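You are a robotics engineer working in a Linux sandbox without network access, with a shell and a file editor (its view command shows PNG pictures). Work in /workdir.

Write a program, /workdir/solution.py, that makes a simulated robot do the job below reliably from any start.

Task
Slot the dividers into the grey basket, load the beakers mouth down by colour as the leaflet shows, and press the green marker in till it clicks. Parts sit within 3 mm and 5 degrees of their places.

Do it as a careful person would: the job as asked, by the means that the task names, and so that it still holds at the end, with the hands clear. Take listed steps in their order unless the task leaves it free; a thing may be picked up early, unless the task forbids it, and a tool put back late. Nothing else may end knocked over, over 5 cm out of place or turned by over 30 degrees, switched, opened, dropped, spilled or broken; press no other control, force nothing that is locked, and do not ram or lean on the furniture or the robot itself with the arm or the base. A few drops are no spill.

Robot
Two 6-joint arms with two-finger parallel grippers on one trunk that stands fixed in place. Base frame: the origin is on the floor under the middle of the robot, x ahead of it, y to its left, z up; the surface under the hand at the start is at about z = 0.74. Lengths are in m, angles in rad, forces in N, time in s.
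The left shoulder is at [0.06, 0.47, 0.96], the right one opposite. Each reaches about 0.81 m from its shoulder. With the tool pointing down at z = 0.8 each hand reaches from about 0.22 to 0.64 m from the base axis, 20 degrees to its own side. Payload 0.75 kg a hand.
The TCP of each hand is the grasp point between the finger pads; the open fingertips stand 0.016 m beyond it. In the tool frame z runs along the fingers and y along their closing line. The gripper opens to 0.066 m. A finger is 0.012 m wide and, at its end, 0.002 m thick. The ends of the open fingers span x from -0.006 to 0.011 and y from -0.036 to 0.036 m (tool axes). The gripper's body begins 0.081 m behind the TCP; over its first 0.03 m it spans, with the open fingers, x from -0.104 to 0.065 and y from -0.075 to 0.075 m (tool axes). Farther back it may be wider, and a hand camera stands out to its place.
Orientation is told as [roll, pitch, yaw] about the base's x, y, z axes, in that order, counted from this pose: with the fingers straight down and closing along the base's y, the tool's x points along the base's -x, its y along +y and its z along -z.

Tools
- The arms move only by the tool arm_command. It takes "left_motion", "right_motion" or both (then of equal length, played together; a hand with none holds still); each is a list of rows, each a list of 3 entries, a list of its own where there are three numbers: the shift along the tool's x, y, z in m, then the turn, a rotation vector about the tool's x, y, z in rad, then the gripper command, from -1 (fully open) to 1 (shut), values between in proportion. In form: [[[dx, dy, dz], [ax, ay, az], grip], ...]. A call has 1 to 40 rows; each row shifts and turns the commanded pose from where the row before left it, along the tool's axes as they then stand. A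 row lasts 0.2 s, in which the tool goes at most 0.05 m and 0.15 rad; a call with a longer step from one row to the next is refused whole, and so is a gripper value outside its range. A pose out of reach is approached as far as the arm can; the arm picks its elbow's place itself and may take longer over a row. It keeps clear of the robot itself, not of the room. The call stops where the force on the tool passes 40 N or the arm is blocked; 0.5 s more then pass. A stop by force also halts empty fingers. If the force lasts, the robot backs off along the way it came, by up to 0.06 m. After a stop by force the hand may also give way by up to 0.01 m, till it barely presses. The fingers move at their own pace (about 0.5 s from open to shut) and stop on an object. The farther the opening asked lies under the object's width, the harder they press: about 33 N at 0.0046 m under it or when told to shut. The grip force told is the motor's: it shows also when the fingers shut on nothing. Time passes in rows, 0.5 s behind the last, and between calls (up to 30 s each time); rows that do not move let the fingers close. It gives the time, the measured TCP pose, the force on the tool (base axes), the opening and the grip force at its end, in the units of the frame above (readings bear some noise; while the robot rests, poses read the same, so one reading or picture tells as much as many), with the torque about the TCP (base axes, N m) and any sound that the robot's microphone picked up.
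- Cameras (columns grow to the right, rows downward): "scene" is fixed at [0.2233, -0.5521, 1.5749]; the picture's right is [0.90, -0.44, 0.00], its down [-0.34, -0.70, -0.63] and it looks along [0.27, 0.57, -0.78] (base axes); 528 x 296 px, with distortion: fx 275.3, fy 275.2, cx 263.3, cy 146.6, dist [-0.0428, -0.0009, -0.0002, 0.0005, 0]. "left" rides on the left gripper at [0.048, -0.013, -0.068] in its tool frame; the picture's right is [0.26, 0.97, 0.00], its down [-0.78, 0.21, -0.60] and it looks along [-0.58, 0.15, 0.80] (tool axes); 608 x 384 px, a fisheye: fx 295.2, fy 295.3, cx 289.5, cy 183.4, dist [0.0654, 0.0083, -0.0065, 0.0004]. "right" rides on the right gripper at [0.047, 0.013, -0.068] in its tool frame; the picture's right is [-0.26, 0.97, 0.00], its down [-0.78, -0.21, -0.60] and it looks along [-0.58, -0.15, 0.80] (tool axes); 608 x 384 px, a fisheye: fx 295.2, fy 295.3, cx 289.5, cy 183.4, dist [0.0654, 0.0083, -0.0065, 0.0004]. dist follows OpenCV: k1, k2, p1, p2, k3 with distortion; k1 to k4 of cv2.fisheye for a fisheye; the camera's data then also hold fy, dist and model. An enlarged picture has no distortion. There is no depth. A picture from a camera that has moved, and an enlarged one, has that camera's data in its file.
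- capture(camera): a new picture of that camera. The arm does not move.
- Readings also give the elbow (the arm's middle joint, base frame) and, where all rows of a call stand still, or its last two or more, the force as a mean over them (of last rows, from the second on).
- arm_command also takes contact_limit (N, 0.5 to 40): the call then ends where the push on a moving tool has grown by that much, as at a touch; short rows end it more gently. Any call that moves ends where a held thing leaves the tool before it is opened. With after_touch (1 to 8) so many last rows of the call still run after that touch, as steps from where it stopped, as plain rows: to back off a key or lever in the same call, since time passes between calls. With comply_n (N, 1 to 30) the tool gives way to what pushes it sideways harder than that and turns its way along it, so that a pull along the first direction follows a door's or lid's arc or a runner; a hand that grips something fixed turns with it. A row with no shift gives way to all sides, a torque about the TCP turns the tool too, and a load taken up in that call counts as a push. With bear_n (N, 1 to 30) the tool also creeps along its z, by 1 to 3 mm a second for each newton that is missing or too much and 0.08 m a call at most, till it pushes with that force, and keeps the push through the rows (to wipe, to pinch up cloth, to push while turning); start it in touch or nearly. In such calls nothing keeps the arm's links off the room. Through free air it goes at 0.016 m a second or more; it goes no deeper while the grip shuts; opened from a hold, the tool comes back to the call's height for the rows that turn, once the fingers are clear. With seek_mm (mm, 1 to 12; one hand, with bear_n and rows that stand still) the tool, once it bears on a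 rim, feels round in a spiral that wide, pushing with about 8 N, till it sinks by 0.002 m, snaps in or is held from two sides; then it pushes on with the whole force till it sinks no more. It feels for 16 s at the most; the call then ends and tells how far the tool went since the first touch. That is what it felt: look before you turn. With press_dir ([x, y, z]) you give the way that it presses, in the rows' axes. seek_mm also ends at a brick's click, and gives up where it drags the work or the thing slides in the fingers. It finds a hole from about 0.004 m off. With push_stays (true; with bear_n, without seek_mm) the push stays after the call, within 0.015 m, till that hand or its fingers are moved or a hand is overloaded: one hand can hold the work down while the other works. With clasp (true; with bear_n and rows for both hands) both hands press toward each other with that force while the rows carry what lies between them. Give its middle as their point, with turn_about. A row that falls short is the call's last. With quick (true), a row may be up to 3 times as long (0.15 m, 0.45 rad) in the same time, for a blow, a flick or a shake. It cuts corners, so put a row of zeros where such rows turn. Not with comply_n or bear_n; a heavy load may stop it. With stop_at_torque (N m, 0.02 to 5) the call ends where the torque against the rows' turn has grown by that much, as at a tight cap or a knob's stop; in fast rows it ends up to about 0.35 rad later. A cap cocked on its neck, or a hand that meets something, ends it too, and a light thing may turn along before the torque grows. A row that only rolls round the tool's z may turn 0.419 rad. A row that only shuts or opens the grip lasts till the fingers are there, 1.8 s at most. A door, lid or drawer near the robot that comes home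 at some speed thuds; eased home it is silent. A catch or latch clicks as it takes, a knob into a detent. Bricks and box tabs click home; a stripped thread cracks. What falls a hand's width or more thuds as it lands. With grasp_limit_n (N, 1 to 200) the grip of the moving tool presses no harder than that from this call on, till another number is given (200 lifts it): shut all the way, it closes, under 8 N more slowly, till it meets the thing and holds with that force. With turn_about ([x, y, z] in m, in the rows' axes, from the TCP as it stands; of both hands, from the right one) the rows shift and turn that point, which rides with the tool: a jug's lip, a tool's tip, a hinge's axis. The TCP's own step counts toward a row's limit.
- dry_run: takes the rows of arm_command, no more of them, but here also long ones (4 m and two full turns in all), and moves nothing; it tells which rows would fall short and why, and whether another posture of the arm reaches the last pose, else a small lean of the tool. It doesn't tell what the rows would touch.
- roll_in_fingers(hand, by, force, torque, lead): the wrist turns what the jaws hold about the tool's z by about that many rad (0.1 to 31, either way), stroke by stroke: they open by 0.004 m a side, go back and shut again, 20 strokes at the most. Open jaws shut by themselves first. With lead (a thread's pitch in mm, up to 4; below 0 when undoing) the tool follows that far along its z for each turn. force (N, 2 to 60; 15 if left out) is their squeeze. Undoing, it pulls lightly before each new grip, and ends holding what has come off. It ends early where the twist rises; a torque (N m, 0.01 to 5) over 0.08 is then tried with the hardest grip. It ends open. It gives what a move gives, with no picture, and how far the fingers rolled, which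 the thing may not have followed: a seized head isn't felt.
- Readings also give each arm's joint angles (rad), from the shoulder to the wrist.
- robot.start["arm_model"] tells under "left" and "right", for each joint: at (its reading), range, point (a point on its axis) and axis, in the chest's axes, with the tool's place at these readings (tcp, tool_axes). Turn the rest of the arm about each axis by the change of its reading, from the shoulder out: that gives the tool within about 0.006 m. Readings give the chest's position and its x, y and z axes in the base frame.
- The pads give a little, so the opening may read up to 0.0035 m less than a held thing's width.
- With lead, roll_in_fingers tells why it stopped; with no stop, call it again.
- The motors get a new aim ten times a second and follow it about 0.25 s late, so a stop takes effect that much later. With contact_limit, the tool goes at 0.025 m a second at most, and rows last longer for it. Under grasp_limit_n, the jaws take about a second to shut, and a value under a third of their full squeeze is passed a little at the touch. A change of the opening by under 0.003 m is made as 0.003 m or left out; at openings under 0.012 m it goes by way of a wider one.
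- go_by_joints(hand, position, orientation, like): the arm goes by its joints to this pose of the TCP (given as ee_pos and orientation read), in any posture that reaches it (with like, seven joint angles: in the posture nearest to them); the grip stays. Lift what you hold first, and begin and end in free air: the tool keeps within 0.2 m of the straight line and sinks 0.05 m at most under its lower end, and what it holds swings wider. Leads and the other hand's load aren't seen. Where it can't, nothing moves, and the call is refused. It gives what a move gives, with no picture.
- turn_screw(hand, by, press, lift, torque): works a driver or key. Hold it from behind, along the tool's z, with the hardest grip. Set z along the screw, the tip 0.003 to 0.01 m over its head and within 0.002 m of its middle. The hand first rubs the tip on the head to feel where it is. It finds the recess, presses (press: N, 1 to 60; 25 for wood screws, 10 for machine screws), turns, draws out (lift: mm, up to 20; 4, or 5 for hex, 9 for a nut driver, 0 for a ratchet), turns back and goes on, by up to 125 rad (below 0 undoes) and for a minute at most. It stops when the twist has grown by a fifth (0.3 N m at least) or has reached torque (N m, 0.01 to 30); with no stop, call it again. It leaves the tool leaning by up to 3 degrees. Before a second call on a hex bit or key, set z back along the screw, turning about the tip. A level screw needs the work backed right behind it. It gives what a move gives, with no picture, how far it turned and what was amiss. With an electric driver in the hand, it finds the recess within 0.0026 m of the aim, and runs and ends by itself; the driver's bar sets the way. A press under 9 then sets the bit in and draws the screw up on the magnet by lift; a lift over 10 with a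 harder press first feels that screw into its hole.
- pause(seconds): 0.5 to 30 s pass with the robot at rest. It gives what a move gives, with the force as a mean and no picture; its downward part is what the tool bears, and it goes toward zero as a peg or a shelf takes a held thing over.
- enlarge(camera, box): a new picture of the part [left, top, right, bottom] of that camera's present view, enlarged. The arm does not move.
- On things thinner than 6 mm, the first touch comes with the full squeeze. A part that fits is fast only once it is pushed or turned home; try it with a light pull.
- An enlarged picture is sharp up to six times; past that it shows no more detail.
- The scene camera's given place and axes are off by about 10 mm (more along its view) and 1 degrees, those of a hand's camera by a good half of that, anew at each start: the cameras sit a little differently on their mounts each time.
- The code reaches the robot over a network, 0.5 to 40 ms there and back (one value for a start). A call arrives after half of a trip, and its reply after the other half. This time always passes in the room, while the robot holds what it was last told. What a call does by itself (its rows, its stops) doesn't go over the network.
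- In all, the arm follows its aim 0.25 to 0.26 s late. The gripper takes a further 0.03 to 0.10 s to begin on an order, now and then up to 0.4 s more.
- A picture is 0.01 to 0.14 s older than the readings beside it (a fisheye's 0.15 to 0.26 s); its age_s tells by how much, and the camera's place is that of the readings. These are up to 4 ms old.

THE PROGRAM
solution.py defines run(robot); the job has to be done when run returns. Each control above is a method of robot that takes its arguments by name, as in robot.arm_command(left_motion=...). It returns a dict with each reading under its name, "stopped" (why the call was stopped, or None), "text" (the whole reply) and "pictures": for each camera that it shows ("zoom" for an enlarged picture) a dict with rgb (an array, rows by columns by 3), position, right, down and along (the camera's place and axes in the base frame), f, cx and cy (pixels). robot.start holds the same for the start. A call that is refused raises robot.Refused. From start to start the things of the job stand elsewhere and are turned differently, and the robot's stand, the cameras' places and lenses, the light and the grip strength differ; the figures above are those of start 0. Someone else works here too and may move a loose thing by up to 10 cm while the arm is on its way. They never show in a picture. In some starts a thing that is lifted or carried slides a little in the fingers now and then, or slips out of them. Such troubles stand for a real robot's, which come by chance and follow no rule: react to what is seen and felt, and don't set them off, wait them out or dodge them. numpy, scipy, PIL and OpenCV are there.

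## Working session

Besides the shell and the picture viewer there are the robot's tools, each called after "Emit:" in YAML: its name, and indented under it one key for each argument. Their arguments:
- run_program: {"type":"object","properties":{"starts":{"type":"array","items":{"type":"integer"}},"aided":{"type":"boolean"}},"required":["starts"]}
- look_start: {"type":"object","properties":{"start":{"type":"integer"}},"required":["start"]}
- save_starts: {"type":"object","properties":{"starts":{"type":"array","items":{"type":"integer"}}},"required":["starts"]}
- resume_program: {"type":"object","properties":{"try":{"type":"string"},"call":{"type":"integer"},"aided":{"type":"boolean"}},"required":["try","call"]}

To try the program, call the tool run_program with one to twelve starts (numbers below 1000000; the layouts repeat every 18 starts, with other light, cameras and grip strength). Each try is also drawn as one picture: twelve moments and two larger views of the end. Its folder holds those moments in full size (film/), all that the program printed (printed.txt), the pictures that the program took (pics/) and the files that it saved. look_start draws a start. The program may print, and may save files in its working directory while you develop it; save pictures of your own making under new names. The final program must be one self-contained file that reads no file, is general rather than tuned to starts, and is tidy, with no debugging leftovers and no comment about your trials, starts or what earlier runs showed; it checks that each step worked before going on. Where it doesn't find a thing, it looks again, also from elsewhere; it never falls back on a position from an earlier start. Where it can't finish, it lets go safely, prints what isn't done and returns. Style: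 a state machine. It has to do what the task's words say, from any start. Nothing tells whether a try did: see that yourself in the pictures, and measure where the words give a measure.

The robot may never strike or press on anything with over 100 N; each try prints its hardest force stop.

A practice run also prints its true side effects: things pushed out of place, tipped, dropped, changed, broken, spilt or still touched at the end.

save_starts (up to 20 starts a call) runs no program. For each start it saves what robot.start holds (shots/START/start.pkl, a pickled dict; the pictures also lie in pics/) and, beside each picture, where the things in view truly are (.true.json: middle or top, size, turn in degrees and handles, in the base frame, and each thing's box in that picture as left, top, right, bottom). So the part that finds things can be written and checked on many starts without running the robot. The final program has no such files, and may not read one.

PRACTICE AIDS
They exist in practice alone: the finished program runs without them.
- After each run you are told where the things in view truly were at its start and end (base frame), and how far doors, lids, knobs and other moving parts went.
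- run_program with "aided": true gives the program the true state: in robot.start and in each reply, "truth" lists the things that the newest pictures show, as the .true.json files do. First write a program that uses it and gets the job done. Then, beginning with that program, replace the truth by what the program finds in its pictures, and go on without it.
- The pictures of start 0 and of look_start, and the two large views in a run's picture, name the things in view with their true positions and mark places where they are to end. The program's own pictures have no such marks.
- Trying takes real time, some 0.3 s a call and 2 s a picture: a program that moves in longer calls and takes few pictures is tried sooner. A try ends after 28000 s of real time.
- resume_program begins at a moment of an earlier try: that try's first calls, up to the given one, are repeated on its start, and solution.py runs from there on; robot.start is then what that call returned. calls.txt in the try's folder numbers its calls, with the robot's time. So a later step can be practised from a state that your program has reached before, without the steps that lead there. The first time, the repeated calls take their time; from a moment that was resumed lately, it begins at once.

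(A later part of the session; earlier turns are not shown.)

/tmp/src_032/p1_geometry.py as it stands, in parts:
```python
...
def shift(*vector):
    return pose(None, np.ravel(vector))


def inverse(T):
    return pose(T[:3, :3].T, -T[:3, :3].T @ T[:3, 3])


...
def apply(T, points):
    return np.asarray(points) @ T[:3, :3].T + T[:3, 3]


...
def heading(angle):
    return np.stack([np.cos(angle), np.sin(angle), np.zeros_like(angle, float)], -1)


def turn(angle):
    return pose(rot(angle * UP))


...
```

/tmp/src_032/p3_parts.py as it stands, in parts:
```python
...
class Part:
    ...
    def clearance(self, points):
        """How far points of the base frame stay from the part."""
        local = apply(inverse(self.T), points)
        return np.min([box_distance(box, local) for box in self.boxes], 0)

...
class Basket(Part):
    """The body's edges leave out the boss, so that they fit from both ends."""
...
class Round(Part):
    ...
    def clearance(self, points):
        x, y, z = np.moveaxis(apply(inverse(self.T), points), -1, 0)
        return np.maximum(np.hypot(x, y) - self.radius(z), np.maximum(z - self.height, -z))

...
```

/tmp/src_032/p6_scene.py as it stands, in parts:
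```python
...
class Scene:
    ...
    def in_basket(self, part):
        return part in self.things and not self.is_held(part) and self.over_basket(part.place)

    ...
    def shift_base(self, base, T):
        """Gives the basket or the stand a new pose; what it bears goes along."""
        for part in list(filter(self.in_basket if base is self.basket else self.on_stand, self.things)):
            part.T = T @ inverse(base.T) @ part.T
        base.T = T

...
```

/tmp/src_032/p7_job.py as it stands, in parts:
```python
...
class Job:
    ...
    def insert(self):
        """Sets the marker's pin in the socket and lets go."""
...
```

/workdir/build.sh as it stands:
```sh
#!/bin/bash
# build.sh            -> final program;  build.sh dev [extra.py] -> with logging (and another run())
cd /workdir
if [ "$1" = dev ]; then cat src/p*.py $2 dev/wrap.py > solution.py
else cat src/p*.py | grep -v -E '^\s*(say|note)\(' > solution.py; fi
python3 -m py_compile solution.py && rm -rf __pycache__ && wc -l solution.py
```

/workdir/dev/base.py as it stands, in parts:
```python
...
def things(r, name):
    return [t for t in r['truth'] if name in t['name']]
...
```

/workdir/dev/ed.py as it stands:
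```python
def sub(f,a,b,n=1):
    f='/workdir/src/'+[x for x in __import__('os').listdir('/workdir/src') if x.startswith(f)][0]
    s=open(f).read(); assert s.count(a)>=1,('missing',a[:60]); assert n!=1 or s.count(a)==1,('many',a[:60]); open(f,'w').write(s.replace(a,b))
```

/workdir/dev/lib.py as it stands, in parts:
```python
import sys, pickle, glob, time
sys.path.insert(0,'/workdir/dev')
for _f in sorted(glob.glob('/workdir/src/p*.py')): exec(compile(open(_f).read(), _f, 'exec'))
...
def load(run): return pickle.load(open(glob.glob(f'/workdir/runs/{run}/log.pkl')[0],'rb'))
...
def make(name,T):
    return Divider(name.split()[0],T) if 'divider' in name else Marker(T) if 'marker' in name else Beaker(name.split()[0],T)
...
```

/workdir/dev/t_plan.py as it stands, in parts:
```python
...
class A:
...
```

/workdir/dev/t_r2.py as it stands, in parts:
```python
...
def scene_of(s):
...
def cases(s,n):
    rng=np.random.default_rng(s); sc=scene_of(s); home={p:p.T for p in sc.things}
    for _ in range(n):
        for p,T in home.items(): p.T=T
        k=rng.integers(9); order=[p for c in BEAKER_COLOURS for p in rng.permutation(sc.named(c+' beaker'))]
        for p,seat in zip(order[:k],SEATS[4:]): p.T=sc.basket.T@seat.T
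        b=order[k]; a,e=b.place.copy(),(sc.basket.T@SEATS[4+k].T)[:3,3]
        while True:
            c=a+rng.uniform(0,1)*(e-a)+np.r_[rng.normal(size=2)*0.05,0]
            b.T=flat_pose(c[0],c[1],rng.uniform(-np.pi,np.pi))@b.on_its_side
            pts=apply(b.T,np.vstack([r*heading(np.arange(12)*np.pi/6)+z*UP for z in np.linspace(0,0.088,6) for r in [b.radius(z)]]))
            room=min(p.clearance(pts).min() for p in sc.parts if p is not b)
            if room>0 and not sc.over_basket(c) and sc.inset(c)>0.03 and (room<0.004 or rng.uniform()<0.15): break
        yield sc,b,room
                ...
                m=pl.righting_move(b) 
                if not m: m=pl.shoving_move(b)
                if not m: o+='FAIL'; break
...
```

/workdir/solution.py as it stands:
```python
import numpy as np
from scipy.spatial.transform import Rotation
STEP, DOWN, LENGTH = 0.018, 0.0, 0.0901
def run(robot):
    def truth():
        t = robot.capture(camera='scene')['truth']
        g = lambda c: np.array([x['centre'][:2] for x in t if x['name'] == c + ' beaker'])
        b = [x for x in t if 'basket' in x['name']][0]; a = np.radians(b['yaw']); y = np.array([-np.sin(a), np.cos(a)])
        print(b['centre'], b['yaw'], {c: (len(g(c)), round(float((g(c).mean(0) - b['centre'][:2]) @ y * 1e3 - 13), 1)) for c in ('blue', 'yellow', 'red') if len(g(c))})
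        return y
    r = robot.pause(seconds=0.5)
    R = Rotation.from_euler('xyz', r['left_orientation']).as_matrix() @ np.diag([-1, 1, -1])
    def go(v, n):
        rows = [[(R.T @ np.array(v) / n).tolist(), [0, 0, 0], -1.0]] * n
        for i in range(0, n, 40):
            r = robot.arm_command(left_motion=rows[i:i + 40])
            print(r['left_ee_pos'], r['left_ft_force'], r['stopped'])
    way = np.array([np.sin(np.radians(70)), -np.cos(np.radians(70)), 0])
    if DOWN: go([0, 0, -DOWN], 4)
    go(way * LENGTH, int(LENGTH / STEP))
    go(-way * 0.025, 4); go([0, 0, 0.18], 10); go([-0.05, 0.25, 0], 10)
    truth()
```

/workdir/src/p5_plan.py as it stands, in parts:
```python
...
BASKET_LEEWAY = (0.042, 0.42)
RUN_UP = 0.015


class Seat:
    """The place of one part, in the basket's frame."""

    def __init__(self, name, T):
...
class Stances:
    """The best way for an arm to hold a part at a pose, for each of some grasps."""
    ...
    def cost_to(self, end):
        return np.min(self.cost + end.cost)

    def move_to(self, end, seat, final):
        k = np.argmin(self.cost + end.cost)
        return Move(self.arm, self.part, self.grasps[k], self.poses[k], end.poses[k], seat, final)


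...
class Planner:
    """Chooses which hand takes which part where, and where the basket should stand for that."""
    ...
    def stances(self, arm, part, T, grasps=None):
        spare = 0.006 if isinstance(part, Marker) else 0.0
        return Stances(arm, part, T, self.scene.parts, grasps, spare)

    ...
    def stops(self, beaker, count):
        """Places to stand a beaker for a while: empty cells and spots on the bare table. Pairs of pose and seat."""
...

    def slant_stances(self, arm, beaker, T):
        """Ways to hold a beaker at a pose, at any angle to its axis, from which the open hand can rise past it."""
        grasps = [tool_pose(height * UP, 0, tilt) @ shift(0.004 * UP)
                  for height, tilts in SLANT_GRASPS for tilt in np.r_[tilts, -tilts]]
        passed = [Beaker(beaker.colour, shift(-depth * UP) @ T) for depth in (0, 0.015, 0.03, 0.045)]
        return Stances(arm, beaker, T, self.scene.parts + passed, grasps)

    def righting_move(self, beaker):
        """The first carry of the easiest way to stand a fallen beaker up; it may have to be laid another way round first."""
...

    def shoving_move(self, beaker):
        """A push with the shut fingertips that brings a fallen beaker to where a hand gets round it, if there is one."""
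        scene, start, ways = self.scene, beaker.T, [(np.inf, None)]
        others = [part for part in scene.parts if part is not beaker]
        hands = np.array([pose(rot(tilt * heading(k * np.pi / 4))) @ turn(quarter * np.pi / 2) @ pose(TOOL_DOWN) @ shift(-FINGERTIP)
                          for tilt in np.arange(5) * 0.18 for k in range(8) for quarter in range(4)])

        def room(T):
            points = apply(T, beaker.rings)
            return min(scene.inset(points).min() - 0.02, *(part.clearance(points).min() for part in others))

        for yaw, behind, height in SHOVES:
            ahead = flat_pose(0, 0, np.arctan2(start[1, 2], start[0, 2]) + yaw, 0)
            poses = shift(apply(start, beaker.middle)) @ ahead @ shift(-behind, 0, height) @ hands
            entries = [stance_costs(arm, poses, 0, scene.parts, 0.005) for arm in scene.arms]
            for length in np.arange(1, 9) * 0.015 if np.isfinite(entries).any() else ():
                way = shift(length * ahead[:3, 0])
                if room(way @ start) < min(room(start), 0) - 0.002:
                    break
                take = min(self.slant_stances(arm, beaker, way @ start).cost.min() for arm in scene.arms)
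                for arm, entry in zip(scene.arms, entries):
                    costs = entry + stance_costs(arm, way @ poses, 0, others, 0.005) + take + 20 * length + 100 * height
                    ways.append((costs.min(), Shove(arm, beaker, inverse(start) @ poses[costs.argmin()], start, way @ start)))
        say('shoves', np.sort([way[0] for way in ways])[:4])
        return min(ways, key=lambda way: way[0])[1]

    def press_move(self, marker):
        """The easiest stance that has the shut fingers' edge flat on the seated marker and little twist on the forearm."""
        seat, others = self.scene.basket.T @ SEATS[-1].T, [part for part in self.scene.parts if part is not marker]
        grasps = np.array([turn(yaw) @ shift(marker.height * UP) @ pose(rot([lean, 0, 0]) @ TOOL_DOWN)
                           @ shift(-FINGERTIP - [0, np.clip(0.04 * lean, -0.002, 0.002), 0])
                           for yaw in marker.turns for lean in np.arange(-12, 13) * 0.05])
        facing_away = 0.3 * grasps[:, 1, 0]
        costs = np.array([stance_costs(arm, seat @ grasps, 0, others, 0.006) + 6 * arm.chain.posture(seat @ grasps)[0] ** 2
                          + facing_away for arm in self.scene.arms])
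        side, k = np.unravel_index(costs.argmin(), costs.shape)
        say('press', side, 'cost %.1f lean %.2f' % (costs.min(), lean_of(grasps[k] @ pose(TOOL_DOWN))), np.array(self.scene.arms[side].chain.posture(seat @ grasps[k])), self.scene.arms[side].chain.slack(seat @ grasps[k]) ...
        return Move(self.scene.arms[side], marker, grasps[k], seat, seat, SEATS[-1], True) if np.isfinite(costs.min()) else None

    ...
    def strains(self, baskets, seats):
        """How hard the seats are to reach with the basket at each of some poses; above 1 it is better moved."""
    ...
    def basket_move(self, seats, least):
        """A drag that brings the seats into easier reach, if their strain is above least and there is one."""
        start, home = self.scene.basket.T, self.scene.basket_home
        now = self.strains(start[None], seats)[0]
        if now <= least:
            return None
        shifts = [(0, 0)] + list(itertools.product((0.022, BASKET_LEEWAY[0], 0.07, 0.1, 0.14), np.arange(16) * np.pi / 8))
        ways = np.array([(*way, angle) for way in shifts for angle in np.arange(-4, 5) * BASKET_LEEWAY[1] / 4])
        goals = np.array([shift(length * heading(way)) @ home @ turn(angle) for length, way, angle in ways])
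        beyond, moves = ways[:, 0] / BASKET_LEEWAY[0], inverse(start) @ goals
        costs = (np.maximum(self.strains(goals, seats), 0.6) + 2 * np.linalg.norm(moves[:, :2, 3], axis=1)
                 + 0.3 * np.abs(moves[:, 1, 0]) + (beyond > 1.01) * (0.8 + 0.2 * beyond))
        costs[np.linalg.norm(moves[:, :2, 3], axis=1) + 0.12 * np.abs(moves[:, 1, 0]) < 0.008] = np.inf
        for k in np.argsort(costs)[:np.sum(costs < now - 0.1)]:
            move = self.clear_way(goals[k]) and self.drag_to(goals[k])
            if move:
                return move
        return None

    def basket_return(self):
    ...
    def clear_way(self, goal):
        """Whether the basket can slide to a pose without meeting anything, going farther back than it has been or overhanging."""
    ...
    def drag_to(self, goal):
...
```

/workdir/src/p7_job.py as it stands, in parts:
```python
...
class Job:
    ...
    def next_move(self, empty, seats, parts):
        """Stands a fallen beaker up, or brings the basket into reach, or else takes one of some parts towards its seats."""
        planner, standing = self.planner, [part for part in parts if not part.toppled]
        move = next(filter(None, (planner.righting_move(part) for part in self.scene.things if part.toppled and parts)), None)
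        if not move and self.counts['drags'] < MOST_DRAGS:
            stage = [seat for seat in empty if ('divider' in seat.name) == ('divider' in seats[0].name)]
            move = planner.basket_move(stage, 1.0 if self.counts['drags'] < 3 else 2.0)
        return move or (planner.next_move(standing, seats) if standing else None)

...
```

View /tmp/a.png

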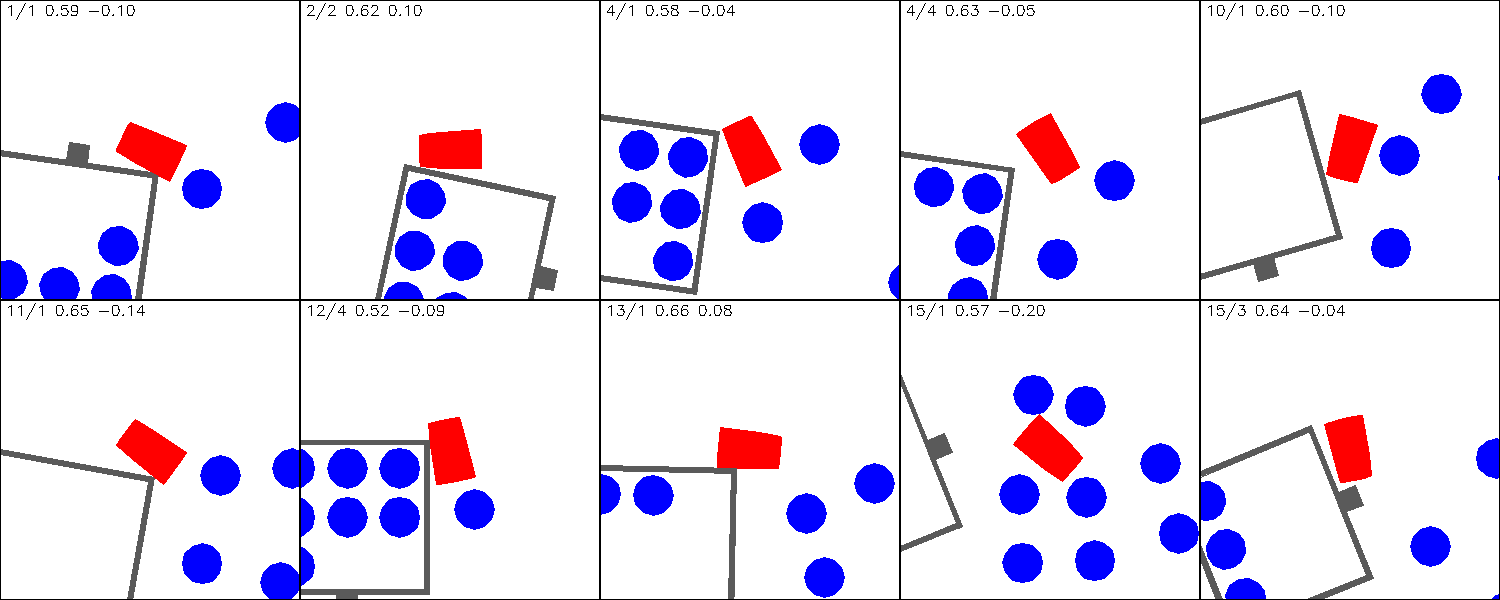

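```bash
cd /workdir && python3 - <<'EOF'
import sys; sys.path.insert(0,'/workdir/dev')
from ed import sub
sub('p5', '''    def shoving_move(self, beaker):''', '''    def clearing_move(self, beaker):
        """A carry that takes a standing beaker away from beside a fallen one, if there is one."""
        scene = self.scene
        near = [part for part in scene.things if isinstance(part, Beaker) and not part.toppled and not scene.in_basket(part)]
        for part in sorted(near, key=lambda part: beaker.clearance(part.place)):
            spots = [T for T, cell in self.stops(part, 25) if not cell and beaker.clearance(T[:3, 3]) > 0.14]
            for T, arm in itertools.product(spots, scene.arms) if beaker.clearance(part.place) < 0.11 else ():
                take, put = self.stances(arm, part, part.T), self.stances(arm, part, T)
                if np.isfinite(take.cost_to(put)):
                    return take.move_to(put, None, False)
        return None

    def parting_move(self, beaker):
        """A drag that takes the basket far enough from a fallen beaker for a hand to get round that, if there is one."""
        scene, start = self.scene, self.scene.basket.T
        goals = self.berths()[0]
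        goals = goals[self.berths()[1] < 1.01]
        for goal in filter(self.clear_way, sorted(goals, key=lambda goal: np.linalg.norm(apply(goal, Basket.rim) - apply(start, Basket.rim)))):
            scene.shift_base(scene.basket, goal)
            free = scene.basket.clearance(apply(beaker.T, beaker.middle)) > 0.04 and self.righting_move(beaker, False)
            scene.shift_base(scene.basket, start)
            move = free and self.drag_to(goal)
            if move:
                return move
        return None

    def berths(self):
        shifts = [(0, 0)] + list(itertools.product((0.022, BASKET_LEEWAY[0], 0.07, 0.1, 0.14), np.arange(16) * np.pi / 8))
        ways = np.array([(*way, angle) for way in shifts for angle in np.arange(-4, 5) * BASKET_LEEWAY[1] / 4])
        return np.array([shift(length * heading(way)) @ self.scene.basket_home @ turn(angle) for length, way, angle in ways]), ways[:, 0] / BASKET_LEEWAY[0]

    def shoving_move(self, beaker):''')
sub('p5','free = scene.basket.clearance(apply(beaker.T, beaker.middle)) > 0.04 and self.righting_move(beaker, False)','free = any(np.isfinite(self.slant_stances(arm, beaker, beaker.T).cost.min()) for arm in scene.arms)')
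EOF
cd dev && cat > t_r5.py <<'EOF'
from t_r2 import *
N=int(sys.argv[1])
for s in map(int,sys.argv[2:]):
    for i,(sc,b,room) in enumerate(cases(s,N)):
        pl=Planner(sc)
        if any(np.isfinite(pl.slant_stances(a,b,b.T).cost.min()) for a in sc.arms): continue
        keep={p:p.T for p in sc.parts}; o='%d/%d'%(s,i)
        for tag,fs in (('C',['clearing_move']),('P',['parting_move']),('S',['shoving_move']),('PC',['parting_move','clearing_move']),('SC',['shoving_move','clearing_move']),('PSC',['parting_move','shoving_move','clearing_move'])):
            t0=time.time(); n=0
            for k in range(7):
                m=pl.righting_move(b) if any(np.isfinite(pl.slant_stances(a,b,b.T).cost.min()) for a in sc.arms) else None
                m=m or next(filter(None,(getattr(pl,f)(b) for f in fs)),None)
                if not m: break
                n+=1
                if m.part is sc.basket: sc.shift_base(sc.basket,m.end)
                else: m.part.T=m.end
                if not b.toppled: break
            o+=' %s:%s'%(tag,'-' if b.toppled else n)
            for p,T in keep.items(): p.T=T
        print(o,flush=True)
EOF
(timeout 570 python3 t_r5.py 5 1 2 3 4 9 10 > /tmp/r1.txt 2>&1 &  timeout 570 python3 t_r5.py 5 11 12 13 15 16 > /tmp/r2.txt 2>&1; wait); cat /tmp/r1.txt /tmp/r2.txt
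```

```text
1/1 C:- P:3 S:- PC:3 SC:- PSC:3
2/2 C:- P:2 S:- PC:2 SC:- PSC:2
3/0 C:- P:- S:2 PC:- SC:2 PSC:2
3/3 C:- P:- S:3 PC:- SC:3 PSC:3
3/4 C:- P:- S:3 PC:- SC:3 PSC:3
4/1 C:3 P:- S:- PC:3 SC:3 PSC:3
4/4 C:2 P:- S:- PC:2 SC:2 PSC:2
9/1 C:2 P:- S:2 PC:2 SC:2 PSC:2
10/1 C:3 P:3 S:- PC:3 SC:3 PSC:3
11/1 C:- P:3 S:- PC:3 SC:- PSC:3
12/1 C:4 P:3 S:3 PC:3 SC:3 PSC:3
12/4 C:- P:3 S:- PC:3 SC:4 PSC:3
13/1 C:- P:- S:- PC:- SC:- PSC:-
13/4 C:- P:2 S:3 PC:2 SC:3 PSC:2
15/1 C:3 P:- S:- PC:3 SC:3 PSC:3
15/3 C:- P:2 S:- PC:2 SC:- PSC:2
16/1 C:2 P:3 S:3 PC:3 SC:3 PSC:3
```

```bash
cd /workdir && cp /tmp/src_032/p5_plan.py src/p5_plan.py && python3 - <<'EOF'
import sys; sys.path.insert(0,'/workdir/dev')
from ed import sub
sub('p5', '''RUN_UP = 0.015
''', '''RUN_UP = 0.015

# Where the basket may be dragged: how far from where it stood, which way, and by what angle it is turned.
BASKET_SHIFTS = np.array([(length, way, angle) for length in (0, 0.022, BASKET_LEEWAY[0], 0.07, 0.1, 0.14)
                          for way in np.arange(16 if length else 1) * np.pi / 8 for angle in np.arange(-4, 5) * BASKET_LEEWAY[1] / 4])
''')
sub('p5', '''        start, home = self.scene.basket.T, self.scene.basket_home
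        now = self.strains(start[None], seats)[0]
        if now <= least:
            return None
        shifts = [(0, 0)] + list(itertools.product((0.022, BASKET_LEEWAY[0], 0.07, 0.1, 0.14), np.arange(16) * np.pi / 8))
        ways = np.array([(*way, angle) for way in shifts for angle in np.arange(-4, 5) * BASKET_LEEWAY[1] / 4])
        goals = np.array([shift(length * heading(way)) @ home @ turn(angle) for length, way, angle in ways])
        beyond, moves = ways[:, 0] / BASKET_LEEWAY[0], inverse(start) @ goals
        costs = (np.maximum(self.strains(goals, seats), 0.6) + 2 * np.linalg.norm(moves[:, :2, 3], axis=1)
                 + 0.3 * np.abs(moves[:, 1, 0]) + (beyond > 1.01) * (0.8 + 0.2 * beyond))
        costs[np.linalg.norm(moves[:, :2, 3], axis=1) + 0.12 * np.abs(moves[:, 1, 0]) < 0.008] = np.inf
        for k in np.argsort(costs)[:np.sum(costs < now - 0.1)]:
            move = self.clear_way(goals[k]) and self.drag_to(goals[k])
            if move:
                return move
        return None
''', '''        now = self.strains(self.scene.basket.T[None], seats)[0]
        if now <= least:
            return None
        goals, efforts = self.basket_goals()
        return self.best_drag(goals, np.maximum(self.strains(goals, seats), 0.6) + efforts, now - 0.1)

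    def basket_goals(self):
        """The poses to which the basket might be dragged, and how unwelcome each drag is."""
        goals = np.array([shift(length * heading(way)) @ self.scene.basket_home @ turn(angle) for length, way, angle in BASKET_SHIFTS])
        beyond, moves = BASKET_SHIFTS[:, 0] / BASKET_LEEWAY[0], inverse(self.scene.basket.T) @ goals
        lengths, angles = np.linalg.norm(moves[:, :2, 3], axis=1), np.abs(moves[:, 1, 0])
        efforts = 2 * lengths + 0.3 * angles + (beyond > 1.01) * (0.8 + 0.2 * beyond)
        return goals, np.where(lengths + 0.12 * angles < 0.008, np.inf, efforts)

    def best_drag(self, goals, costs, most):
        """The drag to the cheapest of some goals that can be had for less than the cost most, if there is one."""
        goals = goals[np.argsort(costs)[:np.sum(costs < most)]]
        return next(filter(None, map(self.drag_to, filter(self.clear_way, goals))), None)
''')
sub('p5', '''    def slant_stances(self, arm, beaker, T):''', '''    def slant_stances(self, arm, beaker, T, without=()):''')
sub('p5', '''        return Stances(arm, beaker, T, self.scene.parts + passed, grasps)
''', '''        return Stances(arm, beaker, T, [part for part in self.scene.parts if part not in without] + passed, grasps)
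''')
sub('p5', '''    def press_move(self, marker):''', '''    def take_cost(self, beaker, without=()):
        """How awkward it would be to take a fallen beaker if some parts were not there."""
        return min(self.slant_stances(arm, beaker, beaker.T, without).cost.min() for arm in self.scene.arms)

    def freeing_move(self, beaker):
        """A move that makes room for a hand round a fallen beaker: a neighbour is carried off, or the basket dragged away."""
        scene = self.scene
        near = [part for part in scene.things if isinstance(part, Beaker) and not part.toppled and beaker.clearance(part.place) < 0.13]
        if np.isinf(self.take_cost(beaker, near)):
            return None if scene.in_basket(beaker) else self.parting_move(beaker, near)
        near.sort(key=lambda part: (self.take_cost(beaker, [part]) + 2 * scene.in_basket(part), beaker.clearance(part.place)))
        for part in near if np.isinf(self.take_cost(beaker)) else ():
            spots = [T for T, cell in self.stops(part, 25) if not cell and beaker.clearance(T[:3, 3]) > 0.14]
            for T, arm in itertools.product(spots, scene.arms):
                take, put = self.stances(arm, part, part.T), self.stances(arm, part, T)
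                if np.isfinite(take.cost_to(put)):
                    return take.move_to(put, None, False)
        return None

    def parting_move(self, beaker, neighbours):
        """A drag of the basket, within its leeway, after which only its neighbours could hem a fallen beaker in."""
        scene, start, rings = self.scene, self.scene.basket.T, apply(beaker.T, beaker.rings)
        goals, efforts = self.basket_goals()
        costs, room = np.full(len(goals), np.inf), scene.basket.clearance(rings).min()
        for k in np.flatnonzero(efforts < 1):
            if scene.basket.clearance(apply(start @ inverse(goals[k]), rings)).min() > room + 0.01 and self.clear_way(goals[k]):
                scene.shift_base(scene.basket, goals[k])
                costs[k] = self.take_cost(beaker, neighbours) + 10 * efforts[k]
                scene.shift_base(scene.basket, start)
        return self.best_drag(goals, costs, np.inf)

    def press_move(self, marker):''')
sub('p7', '''        planner, standing = self.planner, [part for part in parts if not part.toppled]
        move = next(filter(None, (planner.righting_move(part) for part in self.scene.things if part.toppled and parts)), None)
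''', '''        planner, standing = self.planner, [part for part in parts if not part.toppled]
        fallen = [part for part in self.scene.things if part.toppled and parts]
        move = next(filter(None, itertools.chain(map(planner.righting_move, fallen), map(planner.freeing_move, fallen))), None)
''')
EOF
cd dev && sed -i "s/if not m: m=pl.shoving_move(b)/if not m: m=pl.freeing_move(b)/; s/o+=('c' if m.part is not b else '\[S.*m.part.T=m.end/o+=('' if m.part is b else 'P' if m.part is sc.basket else 'C' if sc.in_basket(m.part) else 'c')+m.arm.side[0]; (sc.shift_base(sc.basket,m.end) if m.part is sc.basket else setattr(m.part,'T',m.end))/; s/home={p:p.T for p in sc.things}/home={p:p.T for p in sc.parts}/" t_r2.py && grep -n "o+=" t_r2.py && (timeout 570 python3 t_r2.py 5 1 2 3 4 9 10 > /tmp/r1.txt 2>&1 &  timeout 570 python3 t_r2.py 5 11 12 13 15 16 > /tmp/r2.txt 2>&1; wait); cat /tmp/r1.txt /tmp/r2.txt
```

```text
37:                if not m: o+='FAIL'; break
38:                o+=('' if m.part is b else 'P' if m.part is sc.basket else 'C' if sc.in_basket(m.part) else 'c')+m.arm.side[0]; (sc.shift_base(sc.basket,m.end) if m.part is sc.basket else setattr(m.part,'T',m.end))
40:            else: o+='LOOP'
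1 (43,-18,-148 r29)rr (59,-10,64 r0)Plrr (56,-27,-1 r3)rr (59,-18,-77 r0)rl (69,-23,172 r103)r 19s
2 (51,-12,-114 r1)rr (47,-23,-54 r3)rl (62,10,92 r2)Pll (57,-8,-118 r2)r (49,-4,-103 r1)r 16s
3 (45,-15,-25 r1)FAIL (44,-15,-119 r0)r (32,-7,-43 r9)rl (54,-14,48 r3)FAIL (62,-10,8 r3)Clrl 29s
4 (50,-25,-106 r65)r (58,-4,25 r5)clrr (42,-12,16 r0)rr (51,-12,66 r1)rr (63,-5,-149 r22)crr 18s
9 (51,-46,23 r38)r (48,-13,-112 r2)crr (47,-23,-26 r42)r (69,-25,-166 r4)r (47,-19,70 r3)rl 11s
10 (44,-8,122 r2)r (60,-10,164 r3)crrl (69,-32,59 r18)rl (63,-14,-95 r32)rr (42,-10,71 r15)rl 20s
11 (53,-32,62 r40)rl (65,-14,54 r1)Prrr (60,-45,14 r43)rl (61,-28,4 r59)rl (60,-19,-140 r1)rr 23s
12 (55,-11,-111 r3)rr (57,-7,69 r13)crFAIL (35,-28,-53 r2)rr (44,-14,-12 r43)r (52,-9,11 r2)Plrr 21s
13 (58,-1,-174 r83)r (66,8,-95 r1)FAIL (39,-11,-13 r37)rl (38,-6,14 r33)rl (44,8,174 r3)Pll 17s
15 (59,-10,117 r3)rr (57,-20,-131 r3)crFAIL (60,-11,19 r27)rl (64,-4,-168 r6)Plr (43,-16,-46 r8)rr 23s
16 (63,-11,127 r3)rr (39,-12,-20 r1)clr (40,-13,24 r5)rr (44,-16,22 r37)rr (48,-15,102 r19)rr 19s
```

```bash
cd /workdir && python3 - <<'EOF'
import sys; sys.path.insert(0,'/workdir/dev')
from ed import sub
sub('p5', '''        near.sort(key=lambda part: (self.take_cost(beaker, [part]) + 2 * scene.in_basket(part), beaker.clearance(part.place)))
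        for part in near if np.isinf(self.take_cost(beaker)) else ():
''', '''        near.sort(key=lambda part: (self.take_cost(beaker, [part]) + 2 * scene.in_basket(part), beaker.clearance(part.place)))
        for part in near:
''')
EOF
cd dev && (timeout 570 python3 t_r2.py 5 12 15 > /tmp/r1.txt 2>&1 &  timeout 570 python3 t_plan.py > /tmp/r2.txt 2>&1; wait); cat /tmp/r1.txt /tmp/r2.txt
cat > t_r6.py <<'EOF'
from t_r2 import *
log=load('027_start114'); st=[e for e in log if e[0]=='start'][0][1]
e=[e for e in log if e[0]=='view'][-1]
sc=scene_of(114%18); sc.arms=sc.left,sc.right=A(st,'left'),A(st,'right'); sc.things=[]
for n,T in e[4]['parts']:
    if n=='basket': sc.basket=Basket(T); sc.basket_home=T
    elif n!='stand': sc.things.append(make(n,T))
b=[p for p in sc.things if p.toppled][0]; pl=Planner(sc)
for k in range(6):
    m=pl.righting_move(b) or pl.freeing_move(b); print(m and (m.arm.side,m.part.name,m.start[:3,3],m.end[:3,3]))
    if not m: break
    sc.shift_base(sc.basket,m.end) if m.part is sc.basket else setattr(m.part,'T',m.end)
    if not b.toppled: break
EOF
python3 t_r6.py
```

```text
12 (55,-11,-111 r3)rr (57,-7,69 r13)crclrr (35,-28,-53 r2)rr (44,-14,-12 r43)r (52,-9,11 r2)Plrr 25s
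15 (59,-10,117 r3)rr (57,-20,-131 r3)crcrrr (60,-11,19 r27)rl (64,-4,-168 r6)Plr (43,-16,-46 r8)rr 27s
0 F244/0/0.56/64 [1.1>0.5 l 22mm 0d] L3 L0 L9 L0 [0.8] ~R0 ^R6 L29 L11 L6 ~R0 R20 ^R11 L11 L0 R6 R17 ~R3 L0 L0 13s
1 F288/-1/0.75/48 [1.1>0.6 r 22mm 0d] L11 L0 L11 L0 [3.1>0.9 l 42mm 24d] R0 R6 R29 R9 R17 R32 ~R0 R23 R34 L32 L-14 9s
2 F252/1/0.62/70 [0.3] L3 L0 L6 L-3 [0.9] ~R0 ^R14 L26 L6 L0 ~R0 L14 R29 R23 R23 R14 R9 L-17 11s
3 F236/-1/0.62/45 [3.2>0.5 r 42mm 18d] L11 L0 L6 L0 [3.1>0.5 l 100mm 18d] R0 R9 R26 ^R0 R11 L3 R0 ^R0 R17 L14 R0 L-14 12s
4 F232/-2/0.75/65 [0.4] L3 L0 L9 L0 [0.8] L23 R37 R20 ~R0 L29 L0 R37 ~R0 ~R14 L26 L0 L0 L0 11s
5 F252/-1/0.55/42 [3.0>0.6 l 42mm 0d] L11 L0 L14 L0 [1.0] L34 R20 R6 ~R0 ^R17 L17 L6 R17 ~R0 ~R0 L23 L3 R32 L0 12s
6 F248/-1/0.52/36 [0.2] L6 L-3 L3 L0 [0.7] ~R3 L23 L14 R26 ~R0 ~R0 ~R20 L9 L0 L0 ~R0 ~R14 L23 L0 L0 L0 14s
7 F232/1/0.63/81 [3.3>0.8 l 42mm 24d] L14 L0 L17 L0 [1.1>0.7 l 42mm 6d] ~R0 L26 R23 L17 ~R0 R14 R29 L3 ~R0 R6 R23 L0 L0 11s
8 F212/-1/0.50/68 [0.5] L11 L0 L9 L0 [0.5] ^R0 R26 R11 L9 ^R0 R17 R3 L6 R0 R11 R29 L0 10s
9 F304/0/0.75/74 [3.3>0.8 l 42mm 24d] L17 L0 L17(lean12) L0 [1.1>0.7 r 42mm 12d] R23 R11 R3 ~R0 L26 R26 R17 ~R0 ^R32 ~R49 L26 L0 R34 L0 11s
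10 F280/1/0.60/27 [3.2>0.8 l 42mm -12d] L17 L3 L17 L3 [1.2>0.8 l 42mm -24d] ^R6 L26 R26 L17 ^R6 R14 R32 L11 ^R6 R26 L11 R6 L0 10s
11 F252/-1/0.60/58 [3.2>1.6 r 42mm 6d] L32 L9 L29 L9 [0.9] ~R0 R32 R17 L17 ~R0 R20 R6 L6 R11 R0 R26 L0 9s
12 F196/1/0.37/89 [0.0] L0 L0 L3 L0 [0.4] R14 ^R0 L23 L3 ^R0 R6 R17 L3 R0 R9 R26 L0 10s
13 F252/0/0.73/32 [0.0] L-3 L-3 L-3 L0 [0.4] ~R6 ~R14 L14 L9 L3 ~R0 L32 L20 L0 ~R26 ~R0 L20 L9 L0 L0 13s
14 F244/-1/0.75/40 [3.4>1.6 l 42mm -18d] L34 L9 L29 L9 [0.9] ~R0 R29 L17 R17 ~R0 R17 R6 L6 R9 R0 R26 L0 9s
15 F300/0/0.51/62 [3.1>0.5 l 42mm -6d] L11 L0 L11(lean9) L0 [3.1>0.8 l 70mm -6d] ^R14 ~R0 L20 ~R0 L20 L3 ^R14 ~R0 L20 L3 R26 ~R0 L20 R29 R14 L-20 13s
16 F188/0/0.65/137 [1.0>0.6 r 22mm 0d] L11 L0 L11 L0 [0.7] ~R0 R20 L23 L6 ~R0 R9 R23 L0 R0 R11 R29 L0 10s
17 F236/1/0.47/31 [0.0] L0 L0 L0 L0 [0.8] L23 R26 R17 R20 R11 R3 R9 R0 R0 L-20 8s
('left', 'red beaker', array([ 0.47, -0.05,  0.74]), array([0.32, 0.  , 0.74]))
('right', 'yellow beaker', array([ 0.55, -0.07,  0.77]), array([ 0.32, -0.08,  0.77]))
('right', 'yellow beaker', array([ 0.32, -0.08,  0.77]), array([ 0.32, -0.14,  0.74]))
```

```bash
cd /workdir && ./build.sh dev && cp solution.py /tmp/sol_033.py
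```

```text
2930 solution.py
```

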